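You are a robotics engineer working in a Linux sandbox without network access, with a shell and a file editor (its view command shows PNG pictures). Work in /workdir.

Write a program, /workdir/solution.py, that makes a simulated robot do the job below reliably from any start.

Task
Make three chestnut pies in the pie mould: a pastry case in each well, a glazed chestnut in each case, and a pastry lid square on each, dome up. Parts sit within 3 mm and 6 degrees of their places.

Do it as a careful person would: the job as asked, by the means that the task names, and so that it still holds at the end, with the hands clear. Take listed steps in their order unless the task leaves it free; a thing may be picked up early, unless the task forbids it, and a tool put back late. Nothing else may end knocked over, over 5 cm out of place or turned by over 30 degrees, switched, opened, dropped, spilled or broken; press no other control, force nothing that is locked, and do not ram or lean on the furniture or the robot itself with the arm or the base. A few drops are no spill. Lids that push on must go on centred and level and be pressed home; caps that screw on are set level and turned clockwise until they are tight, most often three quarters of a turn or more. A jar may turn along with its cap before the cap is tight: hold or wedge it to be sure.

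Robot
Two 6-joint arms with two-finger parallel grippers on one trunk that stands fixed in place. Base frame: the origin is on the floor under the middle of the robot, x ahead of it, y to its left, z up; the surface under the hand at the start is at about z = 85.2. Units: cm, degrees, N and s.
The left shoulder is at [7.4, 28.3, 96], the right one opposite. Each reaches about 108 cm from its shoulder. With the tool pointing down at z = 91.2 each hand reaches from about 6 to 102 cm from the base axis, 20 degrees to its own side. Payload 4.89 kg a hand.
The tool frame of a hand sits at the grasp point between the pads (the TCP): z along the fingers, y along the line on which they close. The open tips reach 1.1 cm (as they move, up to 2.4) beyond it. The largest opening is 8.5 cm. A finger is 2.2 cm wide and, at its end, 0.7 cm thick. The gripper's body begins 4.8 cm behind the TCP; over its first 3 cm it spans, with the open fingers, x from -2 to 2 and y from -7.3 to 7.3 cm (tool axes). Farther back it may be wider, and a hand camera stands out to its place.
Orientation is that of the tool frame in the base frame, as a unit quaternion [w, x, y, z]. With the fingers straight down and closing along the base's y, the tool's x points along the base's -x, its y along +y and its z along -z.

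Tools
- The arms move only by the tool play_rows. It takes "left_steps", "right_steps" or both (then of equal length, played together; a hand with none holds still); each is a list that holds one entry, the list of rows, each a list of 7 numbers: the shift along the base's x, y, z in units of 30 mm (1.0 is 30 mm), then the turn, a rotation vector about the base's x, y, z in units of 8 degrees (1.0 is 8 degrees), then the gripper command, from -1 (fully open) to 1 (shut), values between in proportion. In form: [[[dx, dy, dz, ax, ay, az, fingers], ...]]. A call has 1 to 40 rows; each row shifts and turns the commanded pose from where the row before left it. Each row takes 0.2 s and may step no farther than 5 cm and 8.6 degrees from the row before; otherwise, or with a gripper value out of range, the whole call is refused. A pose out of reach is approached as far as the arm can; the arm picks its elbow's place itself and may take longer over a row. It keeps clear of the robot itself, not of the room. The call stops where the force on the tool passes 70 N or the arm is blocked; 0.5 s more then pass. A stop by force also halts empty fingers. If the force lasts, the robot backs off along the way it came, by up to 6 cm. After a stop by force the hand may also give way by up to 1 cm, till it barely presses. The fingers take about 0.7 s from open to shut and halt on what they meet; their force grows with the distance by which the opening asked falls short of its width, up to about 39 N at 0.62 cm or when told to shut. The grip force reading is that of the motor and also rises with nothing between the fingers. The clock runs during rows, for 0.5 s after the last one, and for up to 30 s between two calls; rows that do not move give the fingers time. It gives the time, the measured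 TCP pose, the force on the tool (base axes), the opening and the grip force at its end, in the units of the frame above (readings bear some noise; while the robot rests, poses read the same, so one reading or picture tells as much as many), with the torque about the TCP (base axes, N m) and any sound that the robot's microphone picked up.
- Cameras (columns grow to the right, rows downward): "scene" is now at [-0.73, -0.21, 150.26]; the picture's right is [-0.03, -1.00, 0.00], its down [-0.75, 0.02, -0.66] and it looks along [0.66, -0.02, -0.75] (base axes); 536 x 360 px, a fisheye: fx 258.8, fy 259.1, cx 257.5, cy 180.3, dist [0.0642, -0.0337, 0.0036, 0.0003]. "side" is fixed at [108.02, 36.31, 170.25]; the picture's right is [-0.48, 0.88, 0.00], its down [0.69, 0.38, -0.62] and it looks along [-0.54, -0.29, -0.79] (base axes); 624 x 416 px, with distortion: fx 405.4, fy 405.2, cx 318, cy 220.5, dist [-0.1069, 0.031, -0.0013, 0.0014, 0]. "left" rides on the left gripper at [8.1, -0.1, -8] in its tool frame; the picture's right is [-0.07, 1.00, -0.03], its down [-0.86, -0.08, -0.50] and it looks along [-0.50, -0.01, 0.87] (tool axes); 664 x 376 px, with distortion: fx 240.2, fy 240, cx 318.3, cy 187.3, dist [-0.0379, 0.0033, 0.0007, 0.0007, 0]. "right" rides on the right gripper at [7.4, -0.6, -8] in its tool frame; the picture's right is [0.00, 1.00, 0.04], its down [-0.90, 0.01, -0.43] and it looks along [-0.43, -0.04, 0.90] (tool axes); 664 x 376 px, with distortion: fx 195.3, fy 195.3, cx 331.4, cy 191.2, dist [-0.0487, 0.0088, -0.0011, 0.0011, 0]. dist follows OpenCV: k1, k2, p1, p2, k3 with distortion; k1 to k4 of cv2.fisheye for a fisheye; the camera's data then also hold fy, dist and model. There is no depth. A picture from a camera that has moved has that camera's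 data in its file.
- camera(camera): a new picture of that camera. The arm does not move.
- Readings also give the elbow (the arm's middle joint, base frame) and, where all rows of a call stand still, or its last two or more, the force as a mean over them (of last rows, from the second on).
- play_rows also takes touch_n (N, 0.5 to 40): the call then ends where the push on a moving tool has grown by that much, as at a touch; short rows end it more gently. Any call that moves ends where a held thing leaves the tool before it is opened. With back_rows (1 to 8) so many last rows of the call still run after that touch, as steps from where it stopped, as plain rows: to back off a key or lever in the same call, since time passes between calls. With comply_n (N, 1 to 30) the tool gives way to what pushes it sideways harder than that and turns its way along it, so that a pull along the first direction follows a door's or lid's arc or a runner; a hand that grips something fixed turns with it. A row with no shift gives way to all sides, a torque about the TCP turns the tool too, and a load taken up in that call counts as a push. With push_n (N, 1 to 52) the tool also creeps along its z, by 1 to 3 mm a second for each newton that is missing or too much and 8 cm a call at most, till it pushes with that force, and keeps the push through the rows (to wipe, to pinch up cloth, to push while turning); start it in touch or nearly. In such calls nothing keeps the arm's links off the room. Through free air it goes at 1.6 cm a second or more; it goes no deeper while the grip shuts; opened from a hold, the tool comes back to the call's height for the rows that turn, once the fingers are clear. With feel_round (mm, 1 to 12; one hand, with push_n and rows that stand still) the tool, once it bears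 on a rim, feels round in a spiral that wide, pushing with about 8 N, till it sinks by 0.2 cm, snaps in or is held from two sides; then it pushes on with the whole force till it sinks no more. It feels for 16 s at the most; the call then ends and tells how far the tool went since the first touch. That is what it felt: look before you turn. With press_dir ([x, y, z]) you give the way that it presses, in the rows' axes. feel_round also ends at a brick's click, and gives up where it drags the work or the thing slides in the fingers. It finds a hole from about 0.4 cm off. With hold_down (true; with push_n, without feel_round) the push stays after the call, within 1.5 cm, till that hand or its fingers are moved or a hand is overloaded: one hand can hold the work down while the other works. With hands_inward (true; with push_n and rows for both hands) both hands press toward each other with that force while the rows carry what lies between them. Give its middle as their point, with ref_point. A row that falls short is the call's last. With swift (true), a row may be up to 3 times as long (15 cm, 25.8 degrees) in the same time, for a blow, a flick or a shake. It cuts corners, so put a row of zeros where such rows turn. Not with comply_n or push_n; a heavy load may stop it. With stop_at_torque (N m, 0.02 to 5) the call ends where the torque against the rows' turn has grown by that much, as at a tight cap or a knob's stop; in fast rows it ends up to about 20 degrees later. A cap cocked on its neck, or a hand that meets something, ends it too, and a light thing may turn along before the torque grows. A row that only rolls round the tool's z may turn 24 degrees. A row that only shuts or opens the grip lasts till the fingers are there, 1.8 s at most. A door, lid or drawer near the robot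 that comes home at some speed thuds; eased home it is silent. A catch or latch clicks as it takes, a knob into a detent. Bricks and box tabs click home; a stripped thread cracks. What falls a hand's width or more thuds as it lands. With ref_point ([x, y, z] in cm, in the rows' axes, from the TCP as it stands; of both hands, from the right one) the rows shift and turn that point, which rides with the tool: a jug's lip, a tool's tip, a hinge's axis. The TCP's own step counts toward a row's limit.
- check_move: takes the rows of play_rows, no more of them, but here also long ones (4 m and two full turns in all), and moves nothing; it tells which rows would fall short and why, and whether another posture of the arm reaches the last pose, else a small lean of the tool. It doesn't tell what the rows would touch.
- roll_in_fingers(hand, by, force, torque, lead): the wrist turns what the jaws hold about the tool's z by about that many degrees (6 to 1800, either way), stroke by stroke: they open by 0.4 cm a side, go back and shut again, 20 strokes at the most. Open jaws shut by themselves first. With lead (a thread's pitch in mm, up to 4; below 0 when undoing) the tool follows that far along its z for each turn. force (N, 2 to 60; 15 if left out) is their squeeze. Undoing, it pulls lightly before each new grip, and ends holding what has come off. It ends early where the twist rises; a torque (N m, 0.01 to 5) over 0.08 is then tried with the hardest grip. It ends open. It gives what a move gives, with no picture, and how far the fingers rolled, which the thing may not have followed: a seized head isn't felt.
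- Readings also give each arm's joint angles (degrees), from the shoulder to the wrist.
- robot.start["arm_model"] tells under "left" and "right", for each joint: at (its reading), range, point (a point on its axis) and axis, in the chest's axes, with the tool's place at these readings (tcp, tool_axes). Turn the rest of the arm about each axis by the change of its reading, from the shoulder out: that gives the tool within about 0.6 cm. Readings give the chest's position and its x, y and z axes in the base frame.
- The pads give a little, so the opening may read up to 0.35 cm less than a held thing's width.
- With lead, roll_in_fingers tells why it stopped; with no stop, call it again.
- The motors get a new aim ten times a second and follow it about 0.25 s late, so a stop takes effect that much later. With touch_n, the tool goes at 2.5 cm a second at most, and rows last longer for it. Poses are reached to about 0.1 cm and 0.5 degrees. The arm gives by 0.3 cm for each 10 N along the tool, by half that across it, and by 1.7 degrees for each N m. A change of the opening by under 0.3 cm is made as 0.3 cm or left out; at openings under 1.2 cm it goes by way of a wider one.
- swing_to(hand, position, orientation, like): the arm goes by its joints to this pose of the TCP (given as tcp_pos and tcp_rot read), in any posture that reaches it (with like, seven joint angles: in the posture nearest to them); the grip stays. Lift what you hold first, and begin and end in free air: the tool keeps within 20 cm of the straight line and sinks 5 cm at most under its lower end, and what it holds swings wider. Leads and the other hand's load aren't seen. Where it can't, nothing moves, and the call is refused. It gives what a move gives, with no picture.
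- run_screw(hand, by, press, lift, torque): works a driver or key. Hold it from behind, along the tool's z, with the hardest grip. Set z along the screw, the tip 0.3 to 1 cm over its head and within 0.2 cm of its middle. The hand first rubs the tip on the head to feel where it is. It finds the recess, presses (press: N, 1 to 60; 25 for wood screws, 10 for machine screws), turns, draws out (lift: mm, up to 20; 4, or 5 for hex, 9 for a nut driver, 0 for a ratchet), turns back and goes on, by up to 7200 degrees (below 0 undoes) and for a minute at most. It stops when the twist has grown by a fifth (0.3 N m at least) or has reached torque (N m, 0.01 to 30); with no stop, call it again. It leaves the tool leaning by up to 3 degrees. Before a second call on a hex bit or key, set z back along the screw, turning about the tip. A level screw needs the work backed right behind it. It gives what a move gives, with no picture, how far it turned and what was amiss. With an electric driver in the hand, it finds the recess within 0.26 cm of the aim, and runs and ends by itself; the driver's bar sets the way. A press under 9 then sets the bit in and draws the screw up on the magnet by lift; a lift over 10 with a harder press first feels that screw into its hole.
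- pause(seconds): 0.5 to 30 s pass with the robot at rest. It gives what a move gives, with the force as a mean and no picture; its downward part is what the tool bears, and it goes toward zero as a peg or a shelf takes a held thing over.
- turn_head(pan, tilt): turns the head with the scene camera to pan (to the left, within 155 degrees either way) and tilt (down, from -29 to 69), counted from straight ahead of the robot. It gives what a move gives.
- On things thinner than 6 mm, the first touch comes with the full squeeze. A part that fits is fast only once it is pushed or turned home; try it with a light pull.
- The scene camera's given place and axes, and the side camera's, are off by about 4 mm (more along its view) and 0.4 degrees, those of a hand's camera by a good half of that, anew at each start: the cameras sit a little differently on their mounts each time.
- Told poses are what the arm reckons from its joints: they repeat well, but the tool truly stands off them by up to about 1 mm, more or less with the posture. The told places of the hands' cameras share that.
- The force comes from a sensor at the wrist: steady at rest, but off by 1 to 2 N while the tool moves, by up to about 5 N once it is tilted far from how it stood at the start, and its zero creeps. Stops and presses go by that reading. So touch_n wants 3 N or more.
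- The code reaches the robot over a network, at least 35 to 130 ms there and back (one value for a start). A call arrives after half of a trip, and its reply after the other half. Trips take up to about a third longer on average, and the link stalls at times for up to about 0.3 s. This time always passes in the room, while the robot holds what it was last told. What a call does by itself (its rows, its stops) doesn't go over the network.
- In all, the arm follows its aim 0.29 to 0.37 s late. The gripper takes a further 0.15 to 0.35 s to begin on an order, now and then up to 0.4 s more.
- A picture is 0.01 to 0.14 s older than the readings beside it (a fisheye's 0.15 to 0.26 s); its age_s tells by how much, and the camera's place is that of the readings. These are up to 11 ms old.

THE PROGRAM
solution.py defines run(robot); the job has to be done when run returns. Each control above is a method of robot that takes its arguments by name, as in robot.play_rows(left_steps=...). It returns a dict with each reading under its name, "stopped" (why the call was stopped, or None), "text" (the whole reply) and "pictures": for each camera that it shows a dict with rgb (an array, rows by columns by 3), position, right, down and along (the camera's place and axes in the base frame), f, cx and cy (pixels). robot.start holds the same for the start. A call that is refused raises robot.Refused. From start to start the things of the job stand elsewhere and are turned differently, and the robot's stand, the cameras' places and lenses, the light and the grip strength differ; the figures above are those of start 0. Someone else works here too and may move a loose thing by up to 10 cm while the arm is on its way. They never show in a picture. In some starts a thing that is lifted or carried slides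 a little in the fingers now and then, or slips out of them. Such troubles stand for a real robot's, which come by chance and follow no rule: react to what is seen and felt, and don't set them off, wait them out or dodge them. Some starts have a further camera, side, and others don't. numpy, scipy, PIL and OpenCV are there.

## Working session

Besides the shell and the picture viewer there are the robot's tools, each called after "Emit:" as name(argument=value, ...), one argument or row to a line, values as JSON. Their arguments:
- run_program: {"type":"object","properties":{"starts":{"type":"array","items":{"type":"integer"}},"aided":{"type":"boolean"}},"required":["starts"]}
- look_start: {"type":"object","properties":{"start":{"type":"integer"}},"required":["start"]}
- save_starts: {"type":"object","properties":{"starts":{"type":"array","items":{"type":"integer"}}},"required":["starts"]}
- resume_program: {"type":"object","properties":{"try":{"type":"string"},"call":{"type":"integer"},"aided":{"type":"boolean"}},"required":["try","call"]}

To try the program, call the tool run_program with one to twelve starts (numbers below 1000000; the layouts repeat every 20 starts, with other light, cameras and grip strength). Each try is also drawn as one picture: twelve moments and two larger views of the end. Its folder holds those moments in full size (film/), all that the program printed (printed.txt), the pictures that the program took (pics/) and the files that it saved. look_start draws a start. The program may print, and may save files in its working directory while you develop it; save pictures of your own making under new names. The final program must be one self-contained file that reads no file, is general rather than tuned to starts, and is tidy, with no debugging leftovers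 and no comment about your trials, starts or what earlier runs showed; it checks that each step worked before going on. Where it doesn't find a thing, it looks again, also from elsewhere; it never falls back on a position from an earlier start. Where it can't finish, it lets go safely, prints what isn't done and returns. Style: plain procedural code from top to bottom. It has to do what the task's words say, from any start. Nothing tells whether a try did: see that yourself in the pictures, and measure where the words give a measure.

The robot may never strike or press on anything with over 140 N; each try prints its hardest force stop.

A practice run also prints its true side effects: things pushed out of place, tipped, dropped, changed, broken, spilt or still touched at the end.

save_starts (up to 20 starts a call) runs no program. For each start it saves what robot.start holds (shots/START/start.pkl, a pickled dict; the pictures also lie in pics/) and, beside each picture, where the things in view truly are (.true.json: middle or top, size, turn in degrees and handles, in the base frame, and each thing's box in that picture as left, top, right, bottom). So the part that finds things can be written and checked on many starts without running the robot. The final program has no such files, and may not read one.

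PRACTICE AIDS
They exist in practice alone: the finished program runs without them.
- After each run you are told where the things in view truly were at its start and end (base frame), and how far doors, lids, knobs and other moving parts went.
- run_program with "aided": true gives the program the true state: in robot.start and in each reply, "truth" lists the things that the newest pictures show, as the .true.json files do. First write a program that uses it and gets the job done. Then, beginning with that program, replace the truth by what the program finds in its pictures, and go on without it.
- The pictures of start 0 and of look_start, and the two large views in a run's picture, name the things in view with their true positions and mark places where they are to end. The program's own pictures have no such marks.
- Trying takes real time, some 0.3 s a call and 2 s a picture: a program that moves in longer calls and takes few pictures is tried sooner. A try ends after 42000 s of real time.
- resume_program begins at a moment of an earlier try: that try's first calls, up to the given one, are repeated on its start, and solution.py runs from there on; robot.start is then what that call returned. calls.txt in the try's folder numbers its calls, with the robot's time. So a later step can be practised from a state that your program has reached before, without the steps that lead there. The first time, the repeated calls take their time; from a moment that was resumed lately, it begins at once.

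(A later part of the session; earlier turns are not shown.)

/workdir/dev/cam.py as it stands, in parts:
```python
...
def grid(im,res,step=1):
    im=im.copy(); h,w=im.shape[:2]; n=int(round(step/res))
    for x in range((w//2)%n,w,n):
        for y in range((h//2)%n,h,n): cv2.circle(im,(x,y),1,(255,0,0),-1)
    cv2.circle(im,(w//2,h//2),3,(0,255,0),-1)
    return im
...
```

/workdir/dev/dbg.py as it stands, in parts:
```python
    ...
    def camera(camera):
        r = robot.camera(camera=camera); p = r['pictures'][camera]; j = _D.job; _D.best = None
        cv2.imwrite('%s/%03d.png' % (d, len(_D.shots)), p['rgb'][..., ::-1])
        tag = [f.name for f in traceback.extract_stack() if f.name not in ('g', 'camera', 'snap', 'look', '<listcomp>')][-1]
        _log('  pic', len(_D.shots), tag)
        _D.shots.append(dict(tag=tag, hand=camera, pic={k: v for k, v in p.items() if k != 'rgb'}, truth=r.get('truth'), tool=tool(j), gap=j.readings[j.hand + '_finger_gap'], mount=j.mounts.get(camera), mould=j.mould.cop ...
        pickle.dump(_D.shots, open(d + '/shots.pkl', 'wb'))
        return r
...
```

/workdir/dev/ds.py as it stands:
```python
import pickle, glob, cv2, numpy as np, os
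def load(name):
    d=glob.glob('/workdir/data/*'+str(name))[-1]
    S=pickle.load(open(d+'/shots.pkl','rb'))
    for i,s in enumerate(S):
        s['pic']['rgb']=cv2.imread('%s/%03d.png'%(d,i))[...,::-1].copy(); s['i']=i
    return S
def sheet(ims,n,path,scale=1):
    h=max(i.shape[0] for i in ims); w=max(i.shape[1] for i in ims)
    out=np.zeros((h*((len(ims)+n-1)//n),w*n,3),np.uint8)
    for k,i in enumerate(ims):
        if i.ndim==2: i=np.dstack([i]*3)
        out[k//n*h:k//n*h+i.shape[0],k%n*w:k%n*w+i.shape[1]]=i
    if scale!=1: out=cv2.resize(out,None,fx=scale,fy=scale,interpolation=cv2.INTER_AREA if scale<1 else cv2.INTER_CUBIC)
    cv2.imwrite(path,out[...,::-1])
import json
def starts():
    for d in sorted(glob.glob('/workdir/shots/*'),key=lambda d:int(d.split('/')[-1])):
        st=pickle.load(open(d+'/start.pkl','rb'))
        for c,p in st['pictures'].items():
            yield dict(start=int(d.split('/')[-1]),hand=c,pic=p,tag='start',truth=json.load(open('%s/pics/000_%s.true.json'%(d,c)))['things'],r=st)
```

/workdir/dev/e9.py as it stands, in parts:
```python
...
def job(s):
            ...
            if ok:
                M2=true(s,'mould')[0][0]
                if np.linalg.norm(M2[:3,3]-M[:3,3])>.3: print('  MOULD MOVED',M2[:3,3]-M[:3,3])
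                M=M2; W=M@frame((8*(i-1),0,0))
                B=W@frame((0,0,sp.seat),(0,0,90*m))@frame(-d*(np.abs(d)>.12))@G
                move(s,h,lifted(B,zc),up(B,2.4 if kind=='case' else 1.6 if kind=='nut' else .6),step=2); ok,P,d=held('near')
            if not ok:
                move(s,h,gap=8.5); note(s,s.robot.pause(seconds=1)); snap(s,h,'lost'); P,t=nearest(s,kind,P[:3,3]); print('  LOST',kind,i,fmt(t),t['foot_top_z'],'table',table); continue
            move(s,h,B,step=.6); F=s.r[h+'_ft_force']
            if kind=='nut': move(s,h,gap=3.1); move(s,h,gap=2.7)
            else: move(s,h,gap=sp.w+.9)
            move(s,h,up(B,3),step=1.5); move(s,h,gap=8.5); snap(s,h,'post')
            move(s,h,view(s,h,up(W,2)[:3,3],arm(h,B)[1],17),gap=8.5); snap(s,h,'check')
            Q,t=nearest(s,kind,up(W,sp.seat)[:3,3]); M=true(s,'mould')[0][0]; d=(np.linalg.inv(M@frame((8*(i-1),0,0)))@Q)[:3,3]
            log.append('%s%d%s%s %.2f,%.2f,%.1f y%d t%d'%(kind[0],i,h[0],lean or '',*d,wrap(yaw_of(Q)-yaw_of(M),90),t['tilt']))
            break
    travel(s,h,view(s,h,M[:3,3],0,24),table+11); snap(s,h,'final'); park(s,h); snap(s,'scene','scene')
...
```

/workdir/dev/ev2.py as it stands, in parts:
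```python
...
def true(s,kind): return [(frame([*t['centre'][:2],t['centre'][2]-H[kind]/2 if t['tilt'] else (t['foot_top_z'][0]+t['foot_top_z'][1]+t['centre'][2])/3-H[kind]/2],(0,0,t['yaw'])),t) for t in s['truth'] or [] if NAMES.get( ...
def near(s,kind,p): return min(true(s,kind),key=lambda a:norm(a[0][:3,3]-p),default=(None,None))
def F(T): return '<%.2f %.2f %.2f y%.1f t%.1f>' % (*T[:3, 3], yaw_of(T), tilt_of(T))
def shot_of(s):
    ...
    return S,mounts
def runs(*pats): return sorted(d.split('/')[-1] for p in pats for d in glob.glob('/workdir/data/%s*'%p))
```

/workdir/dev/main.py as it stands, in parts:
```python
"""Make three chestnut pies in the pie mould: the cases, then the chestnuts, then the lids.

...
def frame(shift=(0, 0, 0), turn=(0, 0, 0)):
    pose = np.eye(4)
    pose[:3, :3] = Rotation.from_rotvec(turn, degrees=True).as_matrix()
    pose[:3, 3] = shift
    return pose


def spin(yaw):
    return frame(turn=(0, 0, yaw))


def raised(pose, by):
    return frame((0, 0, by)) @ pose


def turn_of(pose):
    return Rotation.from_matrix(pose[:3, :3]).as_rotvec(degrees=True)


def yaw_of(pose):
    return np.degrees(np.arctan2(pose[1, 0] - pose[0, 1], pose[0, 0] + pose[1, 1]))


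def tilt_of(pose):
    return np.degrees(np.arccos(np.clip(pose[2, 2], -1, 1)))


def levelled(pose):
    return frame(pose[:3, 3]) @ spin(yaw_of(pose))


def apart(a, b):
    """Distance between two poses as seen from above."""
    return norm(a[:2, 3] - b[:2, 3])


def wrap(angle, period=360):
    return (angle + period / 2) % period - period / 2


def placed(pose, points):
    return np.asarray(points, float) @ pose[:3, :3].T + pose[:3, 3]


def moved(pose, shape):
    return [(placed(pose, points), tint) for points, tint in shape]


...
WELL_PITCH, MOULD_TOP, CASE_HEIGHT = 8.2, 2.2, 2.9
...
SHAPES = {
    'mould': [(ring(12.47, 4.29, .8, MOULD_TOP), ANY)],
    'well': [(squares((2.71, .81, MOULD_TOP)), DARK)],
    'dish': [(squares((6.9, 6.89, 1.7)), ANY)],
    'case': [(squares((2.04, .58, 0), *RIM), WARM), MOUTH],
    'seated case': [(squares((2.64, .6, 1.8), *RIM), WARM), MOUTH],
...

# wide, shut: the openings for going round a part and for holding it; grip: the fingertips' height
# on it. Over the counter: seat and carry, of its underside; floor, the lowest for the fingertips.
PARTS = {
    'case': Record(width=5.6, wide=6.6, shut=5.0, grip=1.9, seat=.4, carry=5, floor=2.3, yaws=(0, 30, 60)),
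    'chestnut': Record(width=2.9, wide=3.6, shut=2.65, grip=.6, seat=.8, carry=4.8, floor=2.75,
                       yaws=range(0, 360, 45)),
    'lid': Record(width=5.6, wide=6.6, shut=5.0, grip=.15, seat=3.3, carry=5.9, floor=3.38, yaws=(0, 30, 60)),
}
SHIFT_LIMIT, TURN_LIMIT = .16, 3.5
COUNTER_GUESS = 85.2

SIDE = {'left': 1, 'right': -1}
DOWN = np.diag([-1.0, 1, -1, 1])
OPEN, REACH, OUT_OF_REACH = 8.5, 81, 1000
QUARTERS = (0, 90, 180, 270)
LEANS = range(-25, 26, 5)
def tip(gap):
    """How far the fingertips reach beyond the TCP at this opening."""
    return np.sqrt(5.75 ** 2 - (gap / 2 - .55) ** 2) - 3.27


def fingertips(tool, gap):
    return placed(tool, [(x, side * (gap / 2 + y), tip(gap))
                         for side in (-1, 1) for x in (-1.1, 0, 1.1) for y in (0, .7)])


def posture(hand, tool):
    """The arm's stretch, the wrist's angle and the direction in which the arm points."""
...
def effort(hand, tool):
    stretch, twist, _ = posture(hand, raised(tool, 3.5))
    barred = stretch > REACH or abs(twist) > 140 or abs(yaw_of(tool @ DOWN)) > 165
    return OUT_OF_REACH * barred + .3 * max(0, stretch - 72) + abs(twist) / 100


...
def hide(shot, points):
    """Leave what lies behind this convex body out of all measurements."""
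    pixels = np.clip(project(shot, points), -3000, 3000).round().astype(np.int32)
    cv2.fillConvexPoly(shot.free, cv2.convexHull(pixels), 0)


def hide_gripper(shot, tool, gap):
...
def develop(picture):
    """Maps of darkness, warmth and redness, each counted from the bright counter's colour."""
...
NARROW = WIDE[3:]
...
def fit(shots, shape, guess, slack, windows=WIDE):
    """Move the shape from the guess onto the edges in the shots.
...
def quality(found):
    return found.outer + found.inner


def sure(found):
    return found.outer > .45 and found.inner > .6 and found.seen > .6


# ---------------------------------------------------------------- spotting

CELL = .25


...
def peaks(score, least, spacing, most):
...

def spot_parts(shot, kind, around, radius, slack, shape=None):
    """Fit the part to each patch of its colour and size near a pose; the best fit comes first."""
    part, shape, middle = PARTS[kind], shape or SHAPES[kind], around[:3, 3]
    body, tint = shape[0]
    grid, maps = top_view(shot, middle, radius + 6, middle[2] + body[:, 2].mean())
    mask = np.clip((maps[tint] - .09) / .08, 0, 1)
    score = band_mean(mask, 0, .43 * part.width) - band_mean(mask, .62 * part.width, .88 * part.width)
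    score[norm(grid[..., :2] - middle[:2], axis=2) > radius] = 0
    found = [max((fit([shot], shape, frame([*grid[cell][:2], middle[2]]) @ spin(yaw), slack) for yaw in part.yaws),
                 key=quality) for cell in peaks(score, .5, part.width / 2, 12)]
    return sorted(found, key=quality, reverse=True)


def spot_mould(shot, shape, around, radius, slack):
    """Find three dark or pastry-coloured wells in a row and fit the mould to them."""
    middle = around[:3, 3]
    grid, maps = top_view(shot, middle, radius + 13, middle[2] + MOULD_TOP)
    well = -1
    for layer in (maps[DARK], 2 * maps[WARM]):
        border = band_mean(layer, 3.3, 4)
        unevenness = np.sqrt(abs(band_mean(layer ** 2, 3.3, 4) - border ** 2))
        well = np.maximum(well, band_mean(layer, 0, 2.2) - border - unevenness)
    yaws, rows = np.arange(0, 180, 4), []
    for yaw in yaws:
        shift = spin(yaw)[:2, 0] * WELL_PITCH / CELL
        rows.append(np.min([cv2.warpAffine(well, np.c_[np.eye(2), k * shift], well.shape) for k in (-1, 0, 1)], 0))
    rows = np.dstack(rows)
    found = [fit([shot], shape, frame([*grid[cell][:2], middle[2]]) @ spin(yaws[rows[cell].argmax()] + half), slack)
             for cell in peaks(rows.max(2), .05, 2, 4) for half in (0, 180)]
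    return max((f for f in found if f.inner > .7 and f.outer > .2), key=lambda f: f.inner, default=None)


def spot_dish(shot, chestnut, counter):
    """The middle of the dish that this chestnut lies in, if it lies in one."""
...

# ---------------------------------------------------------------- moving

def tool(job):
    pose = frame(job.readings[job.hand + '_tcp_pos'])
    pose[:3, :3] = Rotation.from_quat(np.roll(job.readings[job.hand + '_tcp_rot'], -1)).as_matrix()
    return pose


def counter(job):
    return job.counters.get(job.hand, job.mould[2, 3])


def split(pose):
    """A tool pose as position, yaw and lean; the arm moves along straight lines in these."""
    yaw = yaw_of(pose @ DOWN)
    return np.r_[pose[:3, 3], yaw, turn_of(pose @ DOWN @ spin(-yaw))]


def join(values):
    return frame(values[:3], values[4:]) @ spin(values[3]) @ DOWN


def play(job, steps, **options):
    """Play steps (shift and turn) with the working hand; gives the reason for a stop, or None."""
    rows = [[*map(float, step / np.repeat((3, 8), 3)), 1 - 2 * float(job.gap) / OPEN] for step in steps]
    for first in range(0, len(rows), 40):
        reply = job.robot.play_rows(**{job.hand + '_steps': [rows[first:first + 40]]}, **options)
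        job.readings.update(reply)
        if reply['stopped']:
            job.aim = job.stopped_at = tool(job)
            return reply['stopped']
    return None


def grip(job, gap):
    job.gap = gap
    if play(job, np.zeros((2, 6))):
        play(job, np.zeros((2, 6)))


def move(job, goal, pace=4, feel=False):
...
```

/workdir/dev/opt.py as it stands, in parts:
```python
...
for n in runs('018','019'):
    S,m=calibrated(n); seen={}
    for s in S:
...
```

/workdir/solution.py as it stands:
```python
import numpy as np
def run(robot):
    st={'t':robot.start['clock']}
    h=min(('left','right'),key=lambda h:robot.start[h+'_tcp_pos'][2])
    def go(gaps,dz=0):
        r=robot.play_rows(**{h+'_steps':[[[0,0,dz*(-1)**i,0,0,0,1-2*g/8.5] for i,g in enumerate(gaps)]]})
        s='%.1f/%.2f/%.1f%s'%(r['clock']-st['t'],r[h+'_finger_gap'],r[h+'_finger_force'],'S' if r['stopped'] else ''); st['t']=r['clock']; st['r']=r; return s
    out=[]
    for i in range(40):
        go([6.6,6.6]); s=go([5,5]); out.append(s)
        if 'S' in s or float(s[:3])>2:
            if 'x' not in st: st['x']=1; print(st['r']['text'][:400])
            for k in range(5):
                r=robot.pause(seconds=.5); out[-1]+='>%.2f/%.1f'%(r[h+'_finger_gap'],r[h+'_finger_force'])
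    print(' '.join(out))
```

View /workdir/v/a.png

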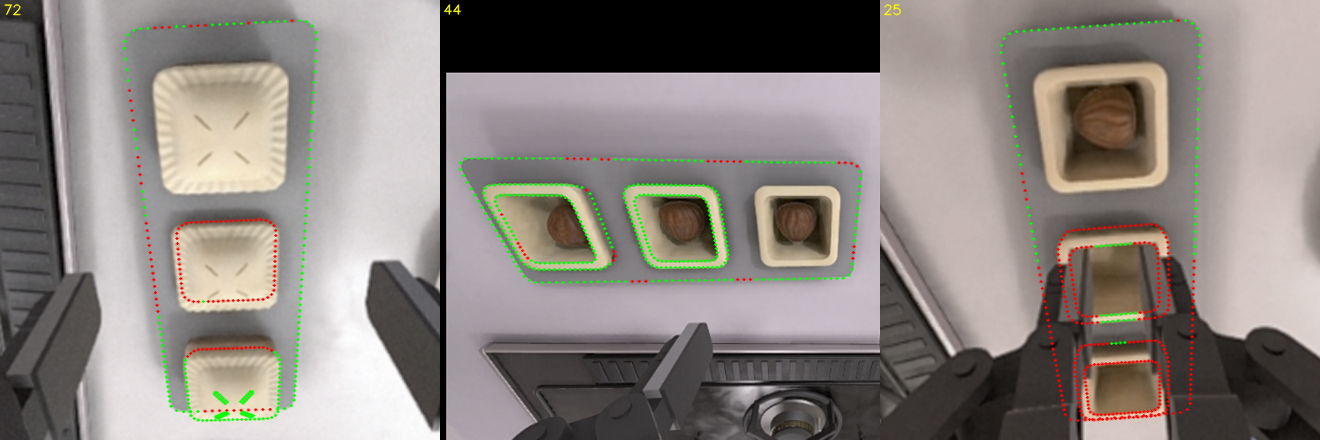

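```bash
cd /workdir/dev && python - <<'E'
s=open('main.py').read()
head=s[:s.index("# ---------------------------------------------------------------- moving")]
head=head.replace("SHIFT_LIMIT, TURN_LIMIT = .16, 3.5\n","GOOD, FAIR, TOLERANCE = .17, .23, .3\n")
head=head.replace('''    found = [max((fit([shot], shape, frame([*grid[cell][:2], middle[2]]) @ spin(yaw), slack) for yaw in part.yaws),
                 key=quality) for cell in peaks(score, .5, part.width / 2, 12)]
    return sorted(found, key=quality, reverse=True)
''','''    found = [best_fit(shot, kind, shape, frame([*grid[cell][:2], middle[2]]), slack)
             for cell in peaks(score, part.patch, part.width / 2, 12)]
    return sorted(found, key=quality, reverse=True)
''').replace('''def sure(found):
    return found.outer > .45 and found.inner > .6 and found.seen > .6
''','''def sure(found):
    return found.outer > .45 and found.inner > .6 and found.seen > .6


def best_fit(shot, kind, shape, guess, slack):
    """Fit a part whose turn is unknown."""
    return max((fit([shot], shape, guess @ spin(yaw), slack) for yaw in PARTS[kind].yaws), key=quality)
''').replace('''def spot_parts(shot, kind, around, radius, slack, shape=None):''','''def spot_parts(shot, kind, around, radius, slack):''').replace("PARTS[kind], shape or SHAPES[kind], around","PARTS[kind], SHAPES[kind], around")
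head=head.replace("max((f for f in found if f.inner > .7 and f.outer > .2), key=lambda f: f.inner, default=None)","max((f for f in found if f.inner > .5 and quality(f) > 1.05), key=quality, default=None)")
old=head[head.index("# wide, shut:"):head.index("GOOD, FAIR")]
head=head.replace(old,'''# wide, shut: the openings for going round a part and for holding it; grip: the fingertips' height
# on it. Over the counter: seat and carry, of its underside; floor, the lowest for the fingertips.
# patch: how clearly its colour must stand out; yaws: the turns from which fits set out.
PARTS = {
    'case': Record(width=5.6, wide=6.6, shut=5.0, grip=1.9, seat=.4, carry=5, floor=2.3,
                   patch=.5, yaws=(0, 30, 60)),
    'chestnut': Record(width=2.9, wide=3.6, shut=2.65, grip=.6, seat=.8, carry=4.8, floor=2.75,
                       patch=.58, yaws=range(0, 360, 45)),
    'lid': Record(width=5.6, wide=6.6, shut=5.0, grip=.15, seat=3.3, carry=5.9, floor=3.38,
                  patch=.5, yaws=(0, 30, 60)),
}
''')
tail='''# ---------------------------------------------------------------- moving

def reading(job, name):
    return job.readings[f'{job.hand}_{name}']


def tool(job):
    pose = frame(reading(job, 'tcp_pos'))
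    pose[:3, :3] = Rotation.from_quat(np.roll(reading(job, 'tcp_rot'), -1)).as_matrix()
    return pose


def counter(job):
    return job.counters.get(job.hand, job.mould[2, 3])


def split(pose):
    """A tool pose as position, yaw and lean; the arm moves along straight lines in these."""
    yaw = yaw_of(pose @ DOWN)
    return np.r_[pose[:3, 3], yaw, turn_of(pose @ DOWN @ spin(-yaw))]


def join(values):
    return frame(values[:3], values[4:]) @ spin(values[3]) @ DOWN


def play(job, steps, **options):
    """Play steps (shift and turn) with the working hand; gives the reason for a stop, or None."""
    rows = [[*map(float, step / np.repeat((3, 8), 3)), 1 - 2 * float(job.gap) / OPEN] for step in steps]
    for first in range(0, len(rows), 40):
        reply = job.robot.play_rows(**{job.hand + '_steps': [rows[first:first + 40]]}, **options)
        job.readings.update(reply)
        if reply['stopped']:
            job.aim = tool(job)
            if 'left the tool' in reply['stopped']:
                job.left_at = job.aim
            return reply['stopped']
    return None


def grip(job, gap):
    """Set the opening and wait until the fingers are at rest; on soft pastry they may spring back once."""
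    job.gap, before = gap, np.inf
    for _ in range(10):
        stop = play(job, np.zeros((1, 6)))
        if not stop and abs(reading(job, 'finger_gap') - before) < .05:
            return
        before = reading(job, 'finger_gap')


def move(job, goal, pace=4, feel=False):
    """Ease to the goal at up to pace cm a row; with feel, a touch ends the move. Gives the distance left."""
    for _ in range(3):
        start, way = split(job.aim), split(goal) - split(job.aim)
        count = int(1 + 1.55 * max(norm(way[:3]) / pace, (abs(way[3]) + norm(way[4:])) / 8.2))
        path = [job.aim]
        for t in np.arange(1, count + 1) / count:
            pose = join(start + way * (3 * t ** 2 - 2 * t ** 3))
            stretch, _, outward = posture(job.hand, pose)
            pose[:3, 3] -= 1.1 * max(0, stretch - REACH) * outward
            path.append(pose)
        steps = [np.r_[(b - a)[:3, 3], turn_of(b @ inv(a))] for a, b in zip(path, path[1:])]
        stop = play(job, steps, **({'touch_n': 4} if feel else {}))
        if not stop:
            job.aim = join(.7 * split(path[-1]) + .3 * split(tool(job)))
        if not stop or 'left the tool' not in stop:
            break
    if stop and not feel:
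        raise RuntimeError(stop)
    return norm((tool(job) - goal)[:3, 3])


def above(job, pose, height=8.5):
    """The pose, raised to this height over the counter if it is lower."""
    return raised(pose, max(0, counter(job) + height - pose[2, 3]))


def travel(job, goal, gap=None):
    """Go to the goal by way of a height that is clear of everything, setting the opening up there."""
    if above(job, job.aim)[2, 3] > job.aim[2, 3] + .2:
        move(job, above(job, job.aim), pace=2)
    job.gap = gap or job.gap
    move(job, above(job, goal))
    if goal[2, 3] < above(job, goal)[2, 3]:
        move(job, goal, pace=2)


def park(job):
    if not job.parked:
        move(job, above(job, job.aim, 20))
        travel(job, frame((40, 58 * SIDE[job.hand], counter(job) + 31)) @ DOWN, OPEN)
        job.parked = True


def use(job, hand):
    """Work with this hand from now on, the other one being out of the way."""
    if hand != job.hand:
        park(job)
        job.hand = hand
        job.aim, job.gap = tool(job), OPEN
    job.parked = False


# ---------------------------------------------------------------- planning

def seat(job, well, kind=None, follow=.5):
    """Where a part belongs; one that goes in or on a case follows that share of the case's offset."""
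    place = np.array([WELL_PITCH * (well - 1), 0, PARTS[kind].seat if kind else 0])
    if kind in ('chestnut', 'lid'):
        place[:2] += follow * (job.wells[well]['case'][:2, 3] - place[:2])
    return job.mould @ frame(place)


def misfit(job, kind, well, pose):
    """How far a part is off the middle of its well or of its case; 6 degrees count as 0.3 cm."""
    turn = 0 if kind == 'chestnut' else abs(wrap(yaw_of(pose) - yaw_of(job.mould), 90))
    return max(turn / 20, *(apart(pose, seat(job, well, kind, follow)) for follow in (0, 1)))


def open_wells(job, kind):
    return [well for well, content in enumerate(job.wells) if len(content) == list(PARTS).index(kind)]


def over_mould(job, pose):
    return (abs((inv(job.mould) @ pose)[:2, 3]) < (13, 4.8)).all()


def hand_on(height, gap, lean):
    """The tool in a thing's frame, with the fingertips at this height, leaning about their closing line."""
    height = max(height, .12 + 1.1 * np.sin(np.radians(abs(lean))))
    return frame((0, 0, height), (0, lean, 0)) @ frame((0, 0, tip(gap))) @ DOWN


def easiest(job, places, height, gap):
    """The tool on one of these places, leaning as little as the arm's reach allows."""
    hands = [(place @ hand_on(height, gap, lean), abs(lean)) for place in places for lean in LEANS]
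    return min(hands, key=lambda hand: effort(job.hand, hand[0]) + hand[1])[0]


def crowding(hand, gap, outlines):
    """How deep the open fingers would reach into other things (outline and top), a margin included."""
    backs = placed(hand, [(x, side * (gap / 2 + y), tip(gap) - z)
                          for side in (-1, 1) for x in (-1.1, 0, 1.1) for y, z in ((.7, 0), (1.4, .7))]).tolist()
    return sum(max([0] + [cv2.pointPolygonTest(outline, (x, y), True) + .3 for x, y, z in backs if z < top])
               for outline, top in outlines)


def best_put(job, hand, kind, hold, wells):
    """Cost, well and quarter turn for setting a part down; from beside the mould the camera sees most."""
    return min((effort(hand, raised(seat(job, well), max(2, PARTS[kind].seat)) @ spin(yaw) @ hold)
                + (0 if yaw % 180 else 4), well, yaw) for well in wells for yaw in QUARTERS)


def plan(job, hand, kind, pose, wells, others=()):
    """The easiest way for this hand to take the part to one of the wells, shunning grips that failed."""
    part, options = PARTS[kind], []
    bodies = [*others, *(points for points, _ in moved(job.mould, mould_shape(job)))]
    outlines = [(cv2.convexHull(body[:, :2].astype(np.float32)), body[:, 2].max()) for body in bodies]
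    for lean in LEANS:
        hold = hand_on(part.grip, part.shut, lean)
        put, well, _ = best_put(job, hand, kind, hold, wells)
        for yaw in range(0, 360, 15) if kind == 'chestnut' else QUARTERS:
            take = pose @ spin(yaw) @ hold
            cost = put + effort(hand, take) + .8 * abs(lean) + 10 * abs(take[2, 1])
            cost += 25 * crowding(take, part.wide, outlines) + 12 * (kind == 'chestnut' and yaw % 180 != 90)
            cost += 15 * failures_of(job, take)
            options.append(Record(cost=cost, hand=hand, pose=pose, yaw=yaw, hold=hold, well=well))
    return min(options, key=lambda option: option.cost)


def failures_of(job, hand):
    return sum(apart(hand, failed) < 1.5 and abs(hand[:3, 1] @ failed[:3, 1]) > .93 for failed in job.failed_grips)


# ---------------------------------------------------------------- looking

def snap(job):
    shot = develop(job.robot.camera(camera=job.hand)['pictures'][job.hand])
    shot.eye = shot.eye @ job.mounts[job.hand]
    hide_gripper(shot, tool(job), reading(job, 'finger_gap'))
    return shot


def look(job, target, height, yaws=None, roll=0):
    """Take a picture from above the target, with the first of the yaws that needs the least lean."""
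    outward = posture(job.hand, levelled(target) @ DOWN)[2]
    yaws = yaws or [np.degrees(np.arctan2(outward[1], outward[0])) + roll]
    views = [frame(target[:3, 3], lean * np.array([outward[1], -outward[0], 0])) @ spin(yaw)
             @ frame((8 - .27 * height, 0, height - 8)) @ DOWN for lean in range(0, 44, 4) for yaw in yaws]
    view = next((view for view in views if effort(job.hand, view) < OUT_OF_REACH), views[-len(yaws)])
    travel(job, view, OPEN if job.taken_at is None else None)
    return snap(job)


def overviews(job):
    """Pictures of the whole workplace: from the head, then from one hand position after another."""
    park(job)
    yield develop(job.robot.camera(camera='scene')['pictures']['scene'])
    for x, y in ((40, 45), (70, 45), (70, 10), (40, 10), (40, -25), (70, -25)):
        use(job, 'left' if y > 0 else 'right')
        yield look(job, frame((x, y, counter(job))), 42)


def mould_shape(job, without=None):
    """The mould as it looks with what has been put into it."""
    shape = list(SHAPES['mould'])
    for well, content in enumerate(job.wells):
        if well == without:
            continue
        if 'lid' in content:
            shape += moved(content['lid'], SHAPES['lid'])
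        elif 'case' in content:
            shape += moved(content['case'], SHAPES['seated case'])
        else:
            shape += moved(inv(job.mould) @ seat(job, well), SHAPES['well'])
    return shape


def track_mould(job, shot, without=None):
    """Bring the mould's pose up to date; False if the shot doesn't show it where it was."""
    found = fit([shot], mould_shape(job, without), job.mould, (.3, .3, 0, 0, 0, .5), NARROW)
    there = quality(found) > 1.12 and apart(found.pose, job.mould) < .3
    if there:
        job.mould = found.pose
    return there


def follow_mould(job):
    """Find the mould near where it was; gives the shot that shows it."""
    for height, roll in ((28, 0), (38, 0), (38, -60), (38, 60)):
        shot = look(job, job.mould, height, roll=roll)
        found = spot_mould(shot, mould_shape(job), job.mould, 14, (2, 2, job.hand not in job.counters, 0, 0, 10))
        if found:
            same_way = abs(wrap(yaw_of(found.pose) - yaw_of(job.mould))) < 90
            job.mould = found.pose @ spin(0 if same_way else 180)
            return shot
    job.mould_seen = False
    raise RuntimeError('the mould is not where it was')


def find_mould(job):
    for shot in job.mould_search:
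        found = spot_mould(shot, mould_shape(job), job.mould, 50, (2, 2, 1, 0, 0, 10))
        if found:
            job.mould, job.mould_seen = found.pose, True
            return


def calibrate(job):
    """Learn how the hand's camera sits from views of the mould, and the counter's height by a touch on it."""
    shots = [follow_mould(job)]
    shots += [look(job, job.mould, height, roll=roll) for height, roll in ((22, -80), (17, 0), (22, 80))]
    found = fit(shots, mould_shape(job), job.mould, (2, 2, 1, 0, 0, 10, .3, .3, .3, .25, .25, .25))
    if any(quality(fit([shot], mould_shape(job), found.pose, np.zeros(6), [.16])) < 1.05 for shot in shots):
        raise RuntimeError('the views of the mould do not agree')
    job.mould, gap = found.pose, 6.8
    astride = easiest(job, [seat(job, well) @ spin(yaw) for well in range(3) for yaw in QUARTERS], MOULD_TOP, gap)
    travel(job, raised(astride, 3), gap)
    move(job, raised(astride, .7), pace=.5, feel=True)
    left = move(job, raised(astride, -1.1), pace=.1, feel=True)
    error = fingertips(tool(job), gap)[:, 2].min() - MOULD_TOP - job.mould[2, 3]
    if left < .25 or error > .8:
        raise RuntimeError('the fingers did not meet the mould where it was seen')
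    job.mould = raised(job.mould, error)
    job.counters[job.hand] = job.mould[2, 3]
    job.mounts[job.hand] = job.mounts[job.hand] @ found.mount @ inv(shots[2].eye) @ raised(shots[2].eye, error)


# ---------------------------------------------------------------- taking and placing

def loose_slack(kind):
    return (2, 2, .5, 0, 0, 40) if kind == 'chestnut' else (2, 2, .8, 10, 10, 40)


def settled(pose):
    return levelled(pose) if tilt_of(pose) < 3 else pose


def holding(job):
    if reading(job, 'finger_force') < .5:
        grip(job, job.gap)
    return reading(job, 'finger_force') >= .5


def close_on(job, kind, hand):
    """Go down round the part and take hold of it."""
    part = PARTS[kind]
    grip(job, part.wide)
    if move(job, hand @ frame((0, 0, -1.7)), pace=.7, feel=True) > .35 or move(job, hand, pace=.25, feel=True) > .35:
        job.failed_grips.append(hand)
        raise RuntimeError(f'the fingers met something on the way to a {kind}')
    grip(job, part.shut)
    if kind == 'chestnut' and reading(job, 'finger_force') < 4:
        grip(job, part.shut - .3)
    if not holding(job):
        job.failed_grips.append(hand)
        let_go(job, kind)
        raise RuntimeError(f'the fingers found no {kind}')


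def let_go(job, kind):
    grip(job, PARTS[kind].wide)
    job.taken_at = None
    move(job, job.aim @ frame((0, 0, -2.5)), pace=1)


def put_back(job, kind):
    """Set the held part down where it was taken, or on whatever it meets there."""
    if job.taken_at is not None and holding(job):
        travel(job, above(job, job.taken_at, 9.5))
        move(job, job.taken_at, pace=.3, feel=True)
        job.left_at = job.aim
        let_go(job, kind)
    job.taken_at = None


def draw_inward(job, chestnut, dish):
    """Shift a chestnut away from the dish's wall, with the fingers closing along the wall."""
    part, outward = PARTS['chestnut'], (chestnut - dish)[:3, 3] * (1, 1, 0) / apart(chestnut, dish)
    along = frame(chestnut[:3, 3] - .5 * outward) @ spin(np.degrees(np.arctan2(outward[1], outward[0])))
    hand = easiest(job, [along, along @ spin(180)], part.grip + .1, part.shut)
    if failures_of(job, hand) > 1:
        return False
    close_on(job, 'chestnut', hand)
    move(job, frame(-(apart(chestnut, dish) - 2.2) * outward + (0, 0, .1)) @ job.aim, pace=.5, feel=True)
    let_go(job, 'chestnut')
    return True


def pick(job, kind, way, shot):
    """Look again from just above the part and take it; False if it has to be looked for anew."""
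    hand = way.pose @ spin(way.yaw) @ way.hold
    travel(job, above(job, raised(hand, 2.4), 6.6))
    close = snap(job)
    found = fit([shot, close], SHAPES[kind], way.pose, loose_slack(kind))
    if not sure(found) or not sure(fit([close], SHAPES[kind], found.pose, np.zeros(6), [.25])):
        return False
    hand = settled(found.pose) @ spin(way.yaw) @ way.hold
    dish = spot_dish(shot, found.pose, counter(job)) if kind == 'chestnut' else None
    if dish is not None and norm((fingertips(hand, PARTS[kind].wide) - dish[:3, 3])[:, :2], axis=1).max() > 5.8:
        if draw_inward(job, found.pose, dish):
            return False
    close_on(job, kind, hand)
    job.taken_at = job.left_at = hand
    return True


def in_hand(job, kind, way, shot):
    """The tool in the held part's frame, as the shot shows it; as it was planned if the shot is unclear."""
    squeeze = 1 if kind == 'chestnut' else (reading(job, 'finger_gap') + .1) / PARTS[kind].width
    shape = moved(np.diag([1, squeeze, 1, 1]) @ spin(-way.yaw), SHAPES[kind])
    slack = (.4, .1, .25, 0, 0, 4) if kind == 'chestnut' else (.4, .1, .25, 2, 6, 2)
    guess = tool(job) @ inv(way.hold)
    found = max((fit([shot], shape, guess @ frame((x, 0, z)), slack, NARROW)
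                 for x in (0, -.5, .5) for z in (0, -.4)), key=quality)
    hide(shot, placed(found.pose, 1.05 * shape[0][0]))
    return inv(found.pose) @ tool(job) if found.outer > .3 and found.inner > .5 else way.hold


def place(job, kind, way):
    """Carry the held part over its well, see how it hangs and set it in; False if it didn't get there."""
    part = PARTS[kind]
    for _ in range(3):
        move(job, above(job, raised(job.aim, 1), part.carry + way.hold[2, 3]), pace=1.5)
        cost, _, yaw = best_put(job, job.hand, kind, way.hold, [way.well])
        if cost >= OUT_OF_REACH or not holding(job):
            break
        move(job, raised(seat(job, way.well, kind), part.carry - part.seat) @ spin(yaw) @ way.hold, pace=3)
        if not holding(job):
            break
        shot = snap(job)
        hold = in_hand(job, kind, way, shot)
        if not track_mould(job, shot):
            follow_mould(job)
            continue
        if kind == 'chestnut':
            hand = seat(job, way.well, kind, follow=1) @ spin(yaw) @ frame(((hold - way.hold)[0, 3], 0, 0)) @ way.hold
        else:
            hand = seat(job, way.well, kind) @ spin(yaw) @ hold
        gap = reading(job, 'finger_gap')
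        hand = job.left_at = raised(hand, max(0, counter(job) + part.floor - fingertips(hand, gap)[:, 2].min()))
        if move(job, raised(hand, .9), pace=.4, feel=True) > .35 or move(job, hand, pace=.12, feel=True) > .35:
            continue
        if kind == 'chestnut':
            grip(job, min(3.1, gap + .25))
            grip(job, 2.7)
            job.taken_at = None
        else:
            let_go(job, kind)
        return True
    put_back(job, kind)
    return False


# ---------------------------------------------------------------- checking and correcting

def inspect(job, kind, well):
    """Measure from above how the part lies in its well; None unless it lies flat at its seat's height."""
    yaws = sorted((wrap(yaw_of(job.mould) + yaw) for yaw in QUARTERS),
                  key=lambda yaw: abs(yaw - yaw_of(job.aim @ DOWN)) - 2 * abs(wrap(yaw - yaw_of(job.mould), 180)))
    for _ in range(2):
        shot = look(job, raised(seat(job, well), 3), 15, yaws)
        if track_mould(job, shot, without=well):
            break
        follow_mould(job)
    flat, shape = (1, 1, 0, 0, 0, 40), SHAPES['seated case' if kind == 'case' else kind]
    found = best_fit(shot, kind, shape, seat(job, well, kind), flat)
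    if kind == 'chestnut':
        case = fit([shot], SHAPES['seated case'], job.mould @ job.wells[well]['case'], flat, NARROW)
        if sure(case):
            job.wells[well]['case'] = inv(job.mould) @ case.pose
        return found.pose if found.outer > .15 else None
    free = fit([shot], shape, found.pose, (1, 1, .5, 8, 8, 20))
    lies_flat = abs(free.pose[2, 3] - found.pose[2, 3]) < .35 and tilt_of(free.pose) < 4.5
    return found.pose if sure(free) and lies_flat else None


def adjust(job, kind, well, pose):
    """Take hold of a pastry that lies a little off and ease it to its place."""
    part, target = PARTS[kind], seat(job, well, kind)
    pose = frame(pose[:3, 3]) @ spin(yaw_of(target) + wrap(yaw_of(pose) - yaw_of(target), 90))
    hand = easiest(job, [pose @ spin(yaw) for yaw in QUARTERS], part.grip + .1 * (kind == 'case'), part.shut)
    travel(job, raised(hand, 2.4), part.wide)
    close_on(job, kind, hand)
    goal = target @ inv(pose) @ hand
    move(job, raised(goal, .3), pace=.2, feel=True)
    move(job, goal, pace=.12, feel=True)
    let_go(job, kind)


def nudge(job, well, chestnut, side, push):
    """Push the chestnut in from one side with the back of a finger, the other being outside the case."""
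    axes = frame((job.mould @ job.wells[well]['case'])[:3, 3]) @ spin(yaw_of(job.mould) + side)
    depth = CASE_HEIGHT - .95
    body = placed(inv(axes) @ chestnut, SHAPES['chestnut'][0][0])
    end = np.clip(body[body[:, 2] > depth - .05, 0].max() - push, .3, 1.4)
    gap = max(1.4, 2.3 - end)
    begin = easiest(job, [axes @ frame((2.1 + gap / 2, 0, 0)) @ spin(yaw) for yaw in (90, 270)], depth, gap)
    travel(job, raised(begin, 1.3), gap)
    move(job, begin, pace=.12, feel=True)
    move(job, frame((end - 1.4) * axes[:3, 0]) @ begin, pace=.12, feel=True)
    move(job, raised(begin, 1.5), pace=.5)


def check(job, kind, well, limit=GOOD):
    """See how the part sits, correct it until it is at its place, and enter it as done."""
    pose, further = inspect(job, kind, well), dict.fromkeys(QUARTERS, 0)
    for attempt in range(9):
        if pose is None or misfit(job, kind, well, pose) < (limit if attempt < 5 else FAIR):
            break
        if kind == 'chestnut':
            side = round(np.degrees(np.arctan2(*(inv(seat(job, well, kind)) @ pose)[1::-1, 3])) / 90) * 90 % 360
            nudge(job, well, pose, side, offset(job, well, pose, side) + further[side])
            pose = inspect(job, kind, well)
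            further[side] += 0 if pose is None else .7 * offset(job, well, pose, side)
        else:
            adjust(job, kind, well, pose)
            pose = inspect(job, kind, well)
    if pose is not None:
        job.wells[well][kind] = inv(job.mould) @ pose
    return pose is not None


def offset(job, well, chestnut, side):
    return (inv(seat(job, well, 'chestnut') @ spin(side)) @ chestnut)[0, 3]


# ---------------------------------------------------------------- the job

def spot_at(job, kind, pose, likeness):
    """A place to look for a part, at the height at which one would lie there."""
    height = min(PARTS[kind].seat + .8, 3.3) if over_mould(job, pose) else .5
    return Record(pose=frame([*pose[:2, 3], counter(job) + height]) @ spin(yaw_of(pose)), likeness=likeness)


def sightings(job, kind):
    """Lists of places at which a loose part may lie: one for each overview, and the mould itself."""
    for count, shot in enumerate(overviews(job)):
        found = spot_parts(shot, kind, frame((58, 10, counter(job) + .5)), 58, (2, 2, 0, 0, 0, 40))
        spots = [spot_at(job, kind, f.pose, f.inner if kind == 'case' else f.outer - .2)
                 for f in found if f.outer > .33 and not over_mould(job, f.pose)]
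        yield [spot for spot in spots if spot.likeness > .2]
        if count == 0:
            yield [spot_at(job, kind, seat(job, well), 1) for well in range(3)]


def bring(job, kind, spots):
    """Take a close look at the likeliest of the spots and bring a part from there to a well."""
    wells = open_wells(job, kind)
    best = max(spot.likeness for spot in spots)
    _, index, hand = min((plan(job, hand, kind, spot.pose, wells).cost + 5 * (hand != job.hand)
                          + 5 * (hand not in job.counters), index, hand)
                         for index, spot in enumerate(spots) if spot.likeness > best - .15 for hand in SIDE)
    use(job, hand)
    if hand not in job.counters:
        calibrate(job)
    job.mould[2, 3] = counter(job)
    spot = spots.pop(index)
    shot = look(job, spot.pose, 21)
    near = [(name, settled(found.pose)) for name in PARTS
            for found in spot_parts(shot, name, spot.pose, 14, loose_slack(name)) if sure(found)]
    ways = []
    for name, pose in near:
        done = [job.mould @ content[kind] for content in job.wells if kind in content]
        if name == kind and all(norm((pose - other)[:3, 3]) > 1.2 for other in done):
            others = [placed(other, SHAPES[what][0][0]) for what, other in near if apart(other, pose) > 2]
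            under = [well for well in wells if apart(pose, seat(job, well)) < 2]
            ways.append(plan(job, hand, kind, pose, under or wells, others))
    way = min(ways, key=lambda way: way.cost + .3 * apart(way.pose, spot.pose) - 100 * over_mould(job, way.pose),
              default=None)
    if way is None:
        return
    spots[:] = [other for other in spots if all(apart(other.pose, seen.pose) > 2.5 for seen in ways)]
    spots += [spot_at(job, kind, seen.pose, 1) for seen in ways if seen is not way]
    job.left_at = way.pose
    done = apart(way.pose, seat(job, way.well)) < .9 and check(job, kind, way.well)
    if not done and way.cost < OUT_OF_REACH:
        done = pick(job, kind, way, shot) and place(job, kind, way) and check(job, kind, way.well)
    if done:
        job.left_at = None


def fill(job, kind, spots):
    """Give each well that is ready for it a part of this kind, looking at these spots first."""
    search, failures = sightings(job, kind), 0
    while open_wells(job, kind) and failures < 25:
        wanted, job.left_at = len(open_wells(job, kind)), None
        try:
            if not job.mould_seen:
                find_mould(job)
            while job.mould_seen and spots == []:
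                spots = next(search, None)
            if not job.mould_seen or spots is None:
                return
            bring(job, kind, spots)
        except (RuntimeError, job.robot.Refused) as trouble:
            print('trying again:', trouble)
            put_back(job, kind)
        if job.left_at is not None:
            spots.append(spot_at(job, kind, job.left_at, 1 + over_mould(job, job.left_at)))
        failures += 1
        if len(open_wells(job, kind)) < wanted:
            search, failures = sightings(job, kind), 0


def review(job, kind):
    """Check the parts of this kind once more; gives the spots of those that no longer sit right."""
    spots = []
    for well, content in enumerate(job.wells):
        if content.pop(kind, None) is not None:
            try:
                check(job, kind, well, FAIR)
            except (RuntimeError, job.robot.Refused) as trouble:
                print('trying again:', trouble)
            if kind not in content:
                spots.append(spot_at(job, kind, seat(job, well), 2))
    return spots


def run(robot):
    job = Record(robot=robot, readings=dict(robot.start), hand=None, parked=True, gap=OPEN, aim=None,
                 taken_at=None, left_at=None, failed_grips=[], mounts={hand: np.eye(4) for hand in SIDE},
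                 counters={}, mould=frame((60, 10, COUNTER_GUESS)), mould_seen=False, wells=[{}, {}, {}])
    job.mould_search = overviews(job)
    try:
        use(job, 'right')
        use(job, 'left')
        for kind in PARTS:
            fill(job, kind, [])
            fill(job, kind, review(job, kind))
        park(job)
    except (RuntimeError, robot.Refused) as trouble:
        print('giving up:', trouble)
    for well, content in enumerate(job.wells):
        for kind in PARTS:
            if kind not in content:
                print(f'not done: no {kind} at its place in well {well + 1}')
            elif misfit(job, kind, well, job.mould @ content[kind]) > TOLERANCE:
                print(f'not done: the {kind} in well {well + 1} is off its place')
'''
open('main.py','w').write(head+tail)
E
cat > t14.py <<'E'
from ev2 import *; import collections, sys
R=collections.defaultdict(list)
for s in starts():
    if s['hand']!='scene': continue
    M=true(s,'mould')[0][0]; sh=develop(s['pic']); j=Record(mould=frame((60,10,85.2)),wells=[{},{},{}])
    f=spot_mould(sh,mould_shape(j),j.mould,50,(2,2,1,0,0,10))
    if f is None or apart(f.pose,M)>3: print('mould miss',s['start'],f and (F(f.pose),f.outer,f.inner)); continue
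    R['mould'].append((f.outer,f.inner,apart(f.pose,M),f.pose[2,3]-M[2,3]))
    for kind in PARTS:
        D=spot_parts(sh,kind,frame((58,10,f.pose[2,3]+.5)),58,(2,2,0,0,0,40))
        for g in D:
            d,k=min((apart(g.pose,T),k) for k in PARTS for T,_ in true(s,k)); R[str((kind,k if d<3.5 else 'none'))].append((g.outer,g.inner,g.pose[0,3],g.pose[1,3]))
        for T,_ in true(s,kind):
            if not any(apart(g.pose,T)<3 and g.outer>.33 and (g.inner if kind=='case' else g.outer-.2)>.2 for g in D): print('miss',s['start'],kind,end='; ')
print()
for k,v in sorted(R.items()): print(k,len(v),*np.percentile(v,[0,10,50,90,100],axis=0).T)
E
python t14.py
```

```text
miss 6 case; miss 18 lid; miss 26 case; miss 26 case; 
('case', 'case') 76 [0.39 0.56 0.73 0.85 0.95] [0.27 0.55 0.76 0.87 0.96] [35.07 40.53 64.96 82.2  87.58] [-36.5  -31.3   15.98  36.92  56.43]
('case', 'chestnut') 13 [0.   0.   0.02 0.11 0.41] [0.31 0.32 0.4  0.53 0.55] [38.18 42.65 51.1  59.82 73.34] [-11.74   2.28   8.75  15.63  26.07]
('case', 'lid') 76 [0.31 0.46 0.6  0.67 0.71] [0.   0.06 0.16 0.31 0.54] [29.69 38.36 53.26 79.84 86.6 ] [-35.75 -24.53   1.62  21.84  45.43]
('case', 'none') 68 [0.05 0.09 0.22 0.34 0.55] [0.   0.13 0.26 0.39 0.57] [ 15.01  16.96  45.84  89.41 114.37] [-47.69 -41.46  -8.31  27.61  49.38]
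('chestnut', 'chestnut') 78 [0.7  0.91 0.95 0.98 0.99] [0.7  0.91 0.95 0.98 0.99] [29.26 37.47 51.09 67.97 75.17] [-16.62 -11.     4.76  22.72  37.49]
('chestnut', 'none') 6 [0.41 0.42 0.51 0.57 0.59] [0.41 0.42 0.51 0.57 0.59] [ 15.59  15.63  45.78  90.33 112.12] [-42.9  -34.34  -8.66   3.17   7.46]
('lid', 'case') 67 [0.23 0.46 0.65 0.78 0.87] [0.05 0.1  0.18 0.27 0.39] [36.16 40.05 64.82 81.61 89.69] [-37.01 -26.    15.73  40.45  58.14]
('lid', 'chestnut') 20 [0.   0.01 0.09 0.18 0.27] [0.18 0.21 0.27 0.41 0.44] [37.53 43.2  53.09 74.31 76.22] [-11.53 -10.72   8.7   15.91  27.01]
('lid', 'lid') 77 [0.7  0.85 0.95 0.97 0.99] [0.   0.06 0.18 0.34 0.45] [30.75 39.63 54.65 83.34 89.95] [-36.92 -25.52   1.25  22.66  47.01]
('lid', 'none') 76 [0.04 0.15 0.29 0.61 0.88] [0.01 0.03 0.14 0.28 0.33] [ 16.13  17.46  47.21  85.05 113.37] [-47.88 -40.62  -7.56  29.56  50.83]
mould 26 [0.65 0.74 0.93 0.97 0.98] [0.82 0.94 0.96 0.98 0.98] [0.12 0.2  0.73 1.18 1.64] [-0.61 -0.47  0.16  0.49  0.57]
```

```bash
cd /workdir/dev && cat > dbg.py <<'E'


# ---- development wrappers
import os, pickle, functools, traceback
np.set_printoptions(precision=2, suppress=True, linewidth=170)
_D = Record(n=0, shots=[], job=None, log=open('log.txt', 'w'), ev=[], goal=None)
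def _fmt(v):
    if isinstance(v, np.ndarray) and v.shape == (4, 4):
        T = v if v[2, 2] > 0 else v @ DOWN
        return '<%.2f %.2f %.2f y%.1f t%.1f>' % (*v[:3, 3], yaw_of(T), tilt_of(T))
    if isinstance(v, Record):
        if hasattr(v, 'outer'): return '%s o%.2f i%.2f s%.2f' % (_fmt(v.pose), v.outer, v.inner, v.seen)
        if hasattr(v, 'cost'): return 'way(%s c%.0f %s q%d lean%.0f w%d)' % (v.hand, v.cost, _fmt(v.pose), v.yaw, tilt_of(v.hold @ DOWN), v.well)
        if hasattr(v, 'likeness'): return '(%.0f %.0f %.2f)' % (*v.pose[:2, 3], v.likeness)
        return ''
    if isinstance(v, list): return '[' + ', '.join(_fmt(x) for x in v if not isinstance(x, tuple)) + ']'
    if isinstance(v, tuple): return ''
    if isinstance(v, float): return '%.2f' % v
    return str(v)
def _log(*a): _print('%.0f' % _D.job.readings['clock'], *a, file=_D.log, flush=True)
_print = print
def print(*a):
    _log('PRINT', *a); _D.ev.append('[%s]' % ' '.join(map(str, a)).replace('trying again: ', '').replace('the ', '')[:42])
_BIG = 'bring pick place nudge adjust draw_inward put_back calibrate follow_mould find_mould review turn_over'.split()
def _wrap(name):
    if name not in globals(): return
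    f = globals()[name]
    def g(*a, **k):
        if name in _BIG: _log(name.upper(), *[_fmt(x) for x in a])
        if name in _BIG and name not in ('pick', 'place'): _D.ev.append({'bring': a[1][:2] if name == 'bring' else '', 'review': '/', 'nudge': 'N', 'adjust': 'A', 'follow_mould': 'F', 'draw_inward': 'D', 'calibrate': 'C', 'find_mould': 'M'}.get(name, name[:4].upper()))
        r = f(*a, **k); j = _D.job
        if name in ('spot_parts', 'spot_mould', 'spot_dish', 'pick', 'place', 'check'):
            if not (name == 'spot_parts' and not r): _log('  ', name, a[1] if name == 'spot_parts' else '', '->', _fmt(r if name != 'spot_parts' else [x for x in r if quality(x) > .9]))
            if name in ('pick', 'place', 'check') and not r and _D.ev[-1] != 'D': _D.ev.append('!' + name)
        if name == 'in_hand': _log('   in_hand', _fmt(a[2].hold @ inv(r)), _fmt(_D.best)[-18:], reading(j, 'finger_gap'), reading(j, 'finger_force'))
        if name == 'track_mould': _log('   track', r, _fmt(_D.last))
        if name == 'calibrate': _log('   calibrated', _fmt(j.mould), j.mounts[j.hand][:3, 3])
        if name == 'inspect': _log('   inspect', a[1:], _fmt(inv(seat(j, a[2])) @ r) if r is not None else None, _fmt(_D.last)[-37:], 'TRUE', _true(a[1], seat(j, a[2], a[1]), [_D.shots[-1]]))
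        if name == 'move': _D.goal = a[1]
        if name == 'grip': _log('   grip %.2f' % a[1], reading(j, 'finger_gap'), reading(j, 'finger_force'), reading(j, 'ft_force'), _fmt(tool(j)), 'err', (tool(j) - _D.goal)[:3, 3])
        if name == 'play' and r:
            _log('   STOP', r[:70], reading(j, 'ft_force'), _fmt(tool(j)), reading(j, 'finger_gap'), reading(j, 'finger_force'))
            if abs(np.array(a[1])).max() and _D.ev[-2:] != ['C', 'F']: _D.ev.append('slip' if 'left the tool' in r else 'touch')
        if name == 'fit':
            _D.last = r
            if _D.best is None or quality(r) > quality(_D.best): _D.best = r
        return r
    globals()[name] = g
def _true(kind, at, shots):
    for s in shots[::-1]:
        T = s['truth'] or []; M = [t for t in T if t['name'] == 'pie mould']
        P = [t for t in T if t['name'].endswith(kind) and norm(np.array(t['centre'][:2]) - at[:2, 3]) < 2.5]
        if M and P:
            yaw = M[0]['yaw'] + np.clip(wrap(yaw_of(at) - M[0]['yaw'], 180), -.5, .5); yaw = yaw_of(at) + wrap(yaw - yaw_of(at), 180)
            d = placed(inv(frame(M[0]['centre'], (0, 0, yaw))), P[0]['centre']); d[0] = wrap(d[0], 8.2); d[2] -= {'case': .75, 'chestnut': .75, 'lid': 3.1}[kind]
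            return np.r_[d, wrap(P[0]['yaw'] - yaw, 90), P[0]['tilt']]
for _n in _BIG + 'spot_parts spot_mould spot_dish check in_hand track_mould inspect grip play fit move'.split(): _wrap(_n)
_use, _run = use, run
def use(job, hand): _D.job = job; _use(job, hand)
def run(robot):
    d = '/workdir/data/' + os.path.basename(os.getcwd()); os.makedirs(d, exist_ok=True)
    def camera(camera):
        r = robot.camera(camera=camera); p = r['pictures'][camera]; j = _D.job; _D.best = None
        cv2.imwrite('%s/%03d.png' % (d, len(_D.shots)), p['rgb'][..., ::-1])
        tag = [f.name for f in traceback.extract_stack() if f.name not in ('g', 'camera', 'snap', 'look', '<listcomp>')][-1]
        _log('  pic', len(_D.shots), tag)
        _D.shots.append(dict(tag=tag, hand=camera, pic={k: v for k, v in p.items() if k != 'rgb'}, truth=r.get('truth'), tool=tool(j), gap=reading(j, 'finger_gap'), mount=j.mounts.get(camera), mould=j.mould.copy(), wells=[dict(w) for w in j.wells]))
        pickle.dump(_D.shots, open(d + '/shots.pkl', 'wb'))
        return r
    _run(Record(start=robot.start, Refused=robot.Refused, play_rows=robot.play_rows, pause=robot.pause, camera=camera))
    _print(' '.join(_D.ev)[:900]); j = _D.job; camera('scene'); out = []; ok = True
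    for k in PARTS:
        for w in range(3):
            t = _true(k, seat(j, w), _D.shots)
            out.append('--' if t is None else '%.2f' % norm(t[:3]) + ('/y%.0f' % t[3] if abs(t[3]) > 3 else '') + ('/t%d' % t[4] if t[4] else ''))
            ok &= t is not None and norm(t[:3]) < .3 and t[4] < 6 and (k == 'chestnut' or abs(t[3]) < 6)
        out.append('|')
    _print('OK' if ok else 'BAD', *out, len(_D.shots), 'pics')
E
cat > mk.sh <<'E'
cd /workdir; cat dev/main.py dev/dbg.py > solution.py; python -c "import ast;ast.parse(open('solution.py').read())"
E
sh mk.sh; df -h /workdir | tail -1
```

```text
/dev/vda        252G  2.4G   79G   3% /
```

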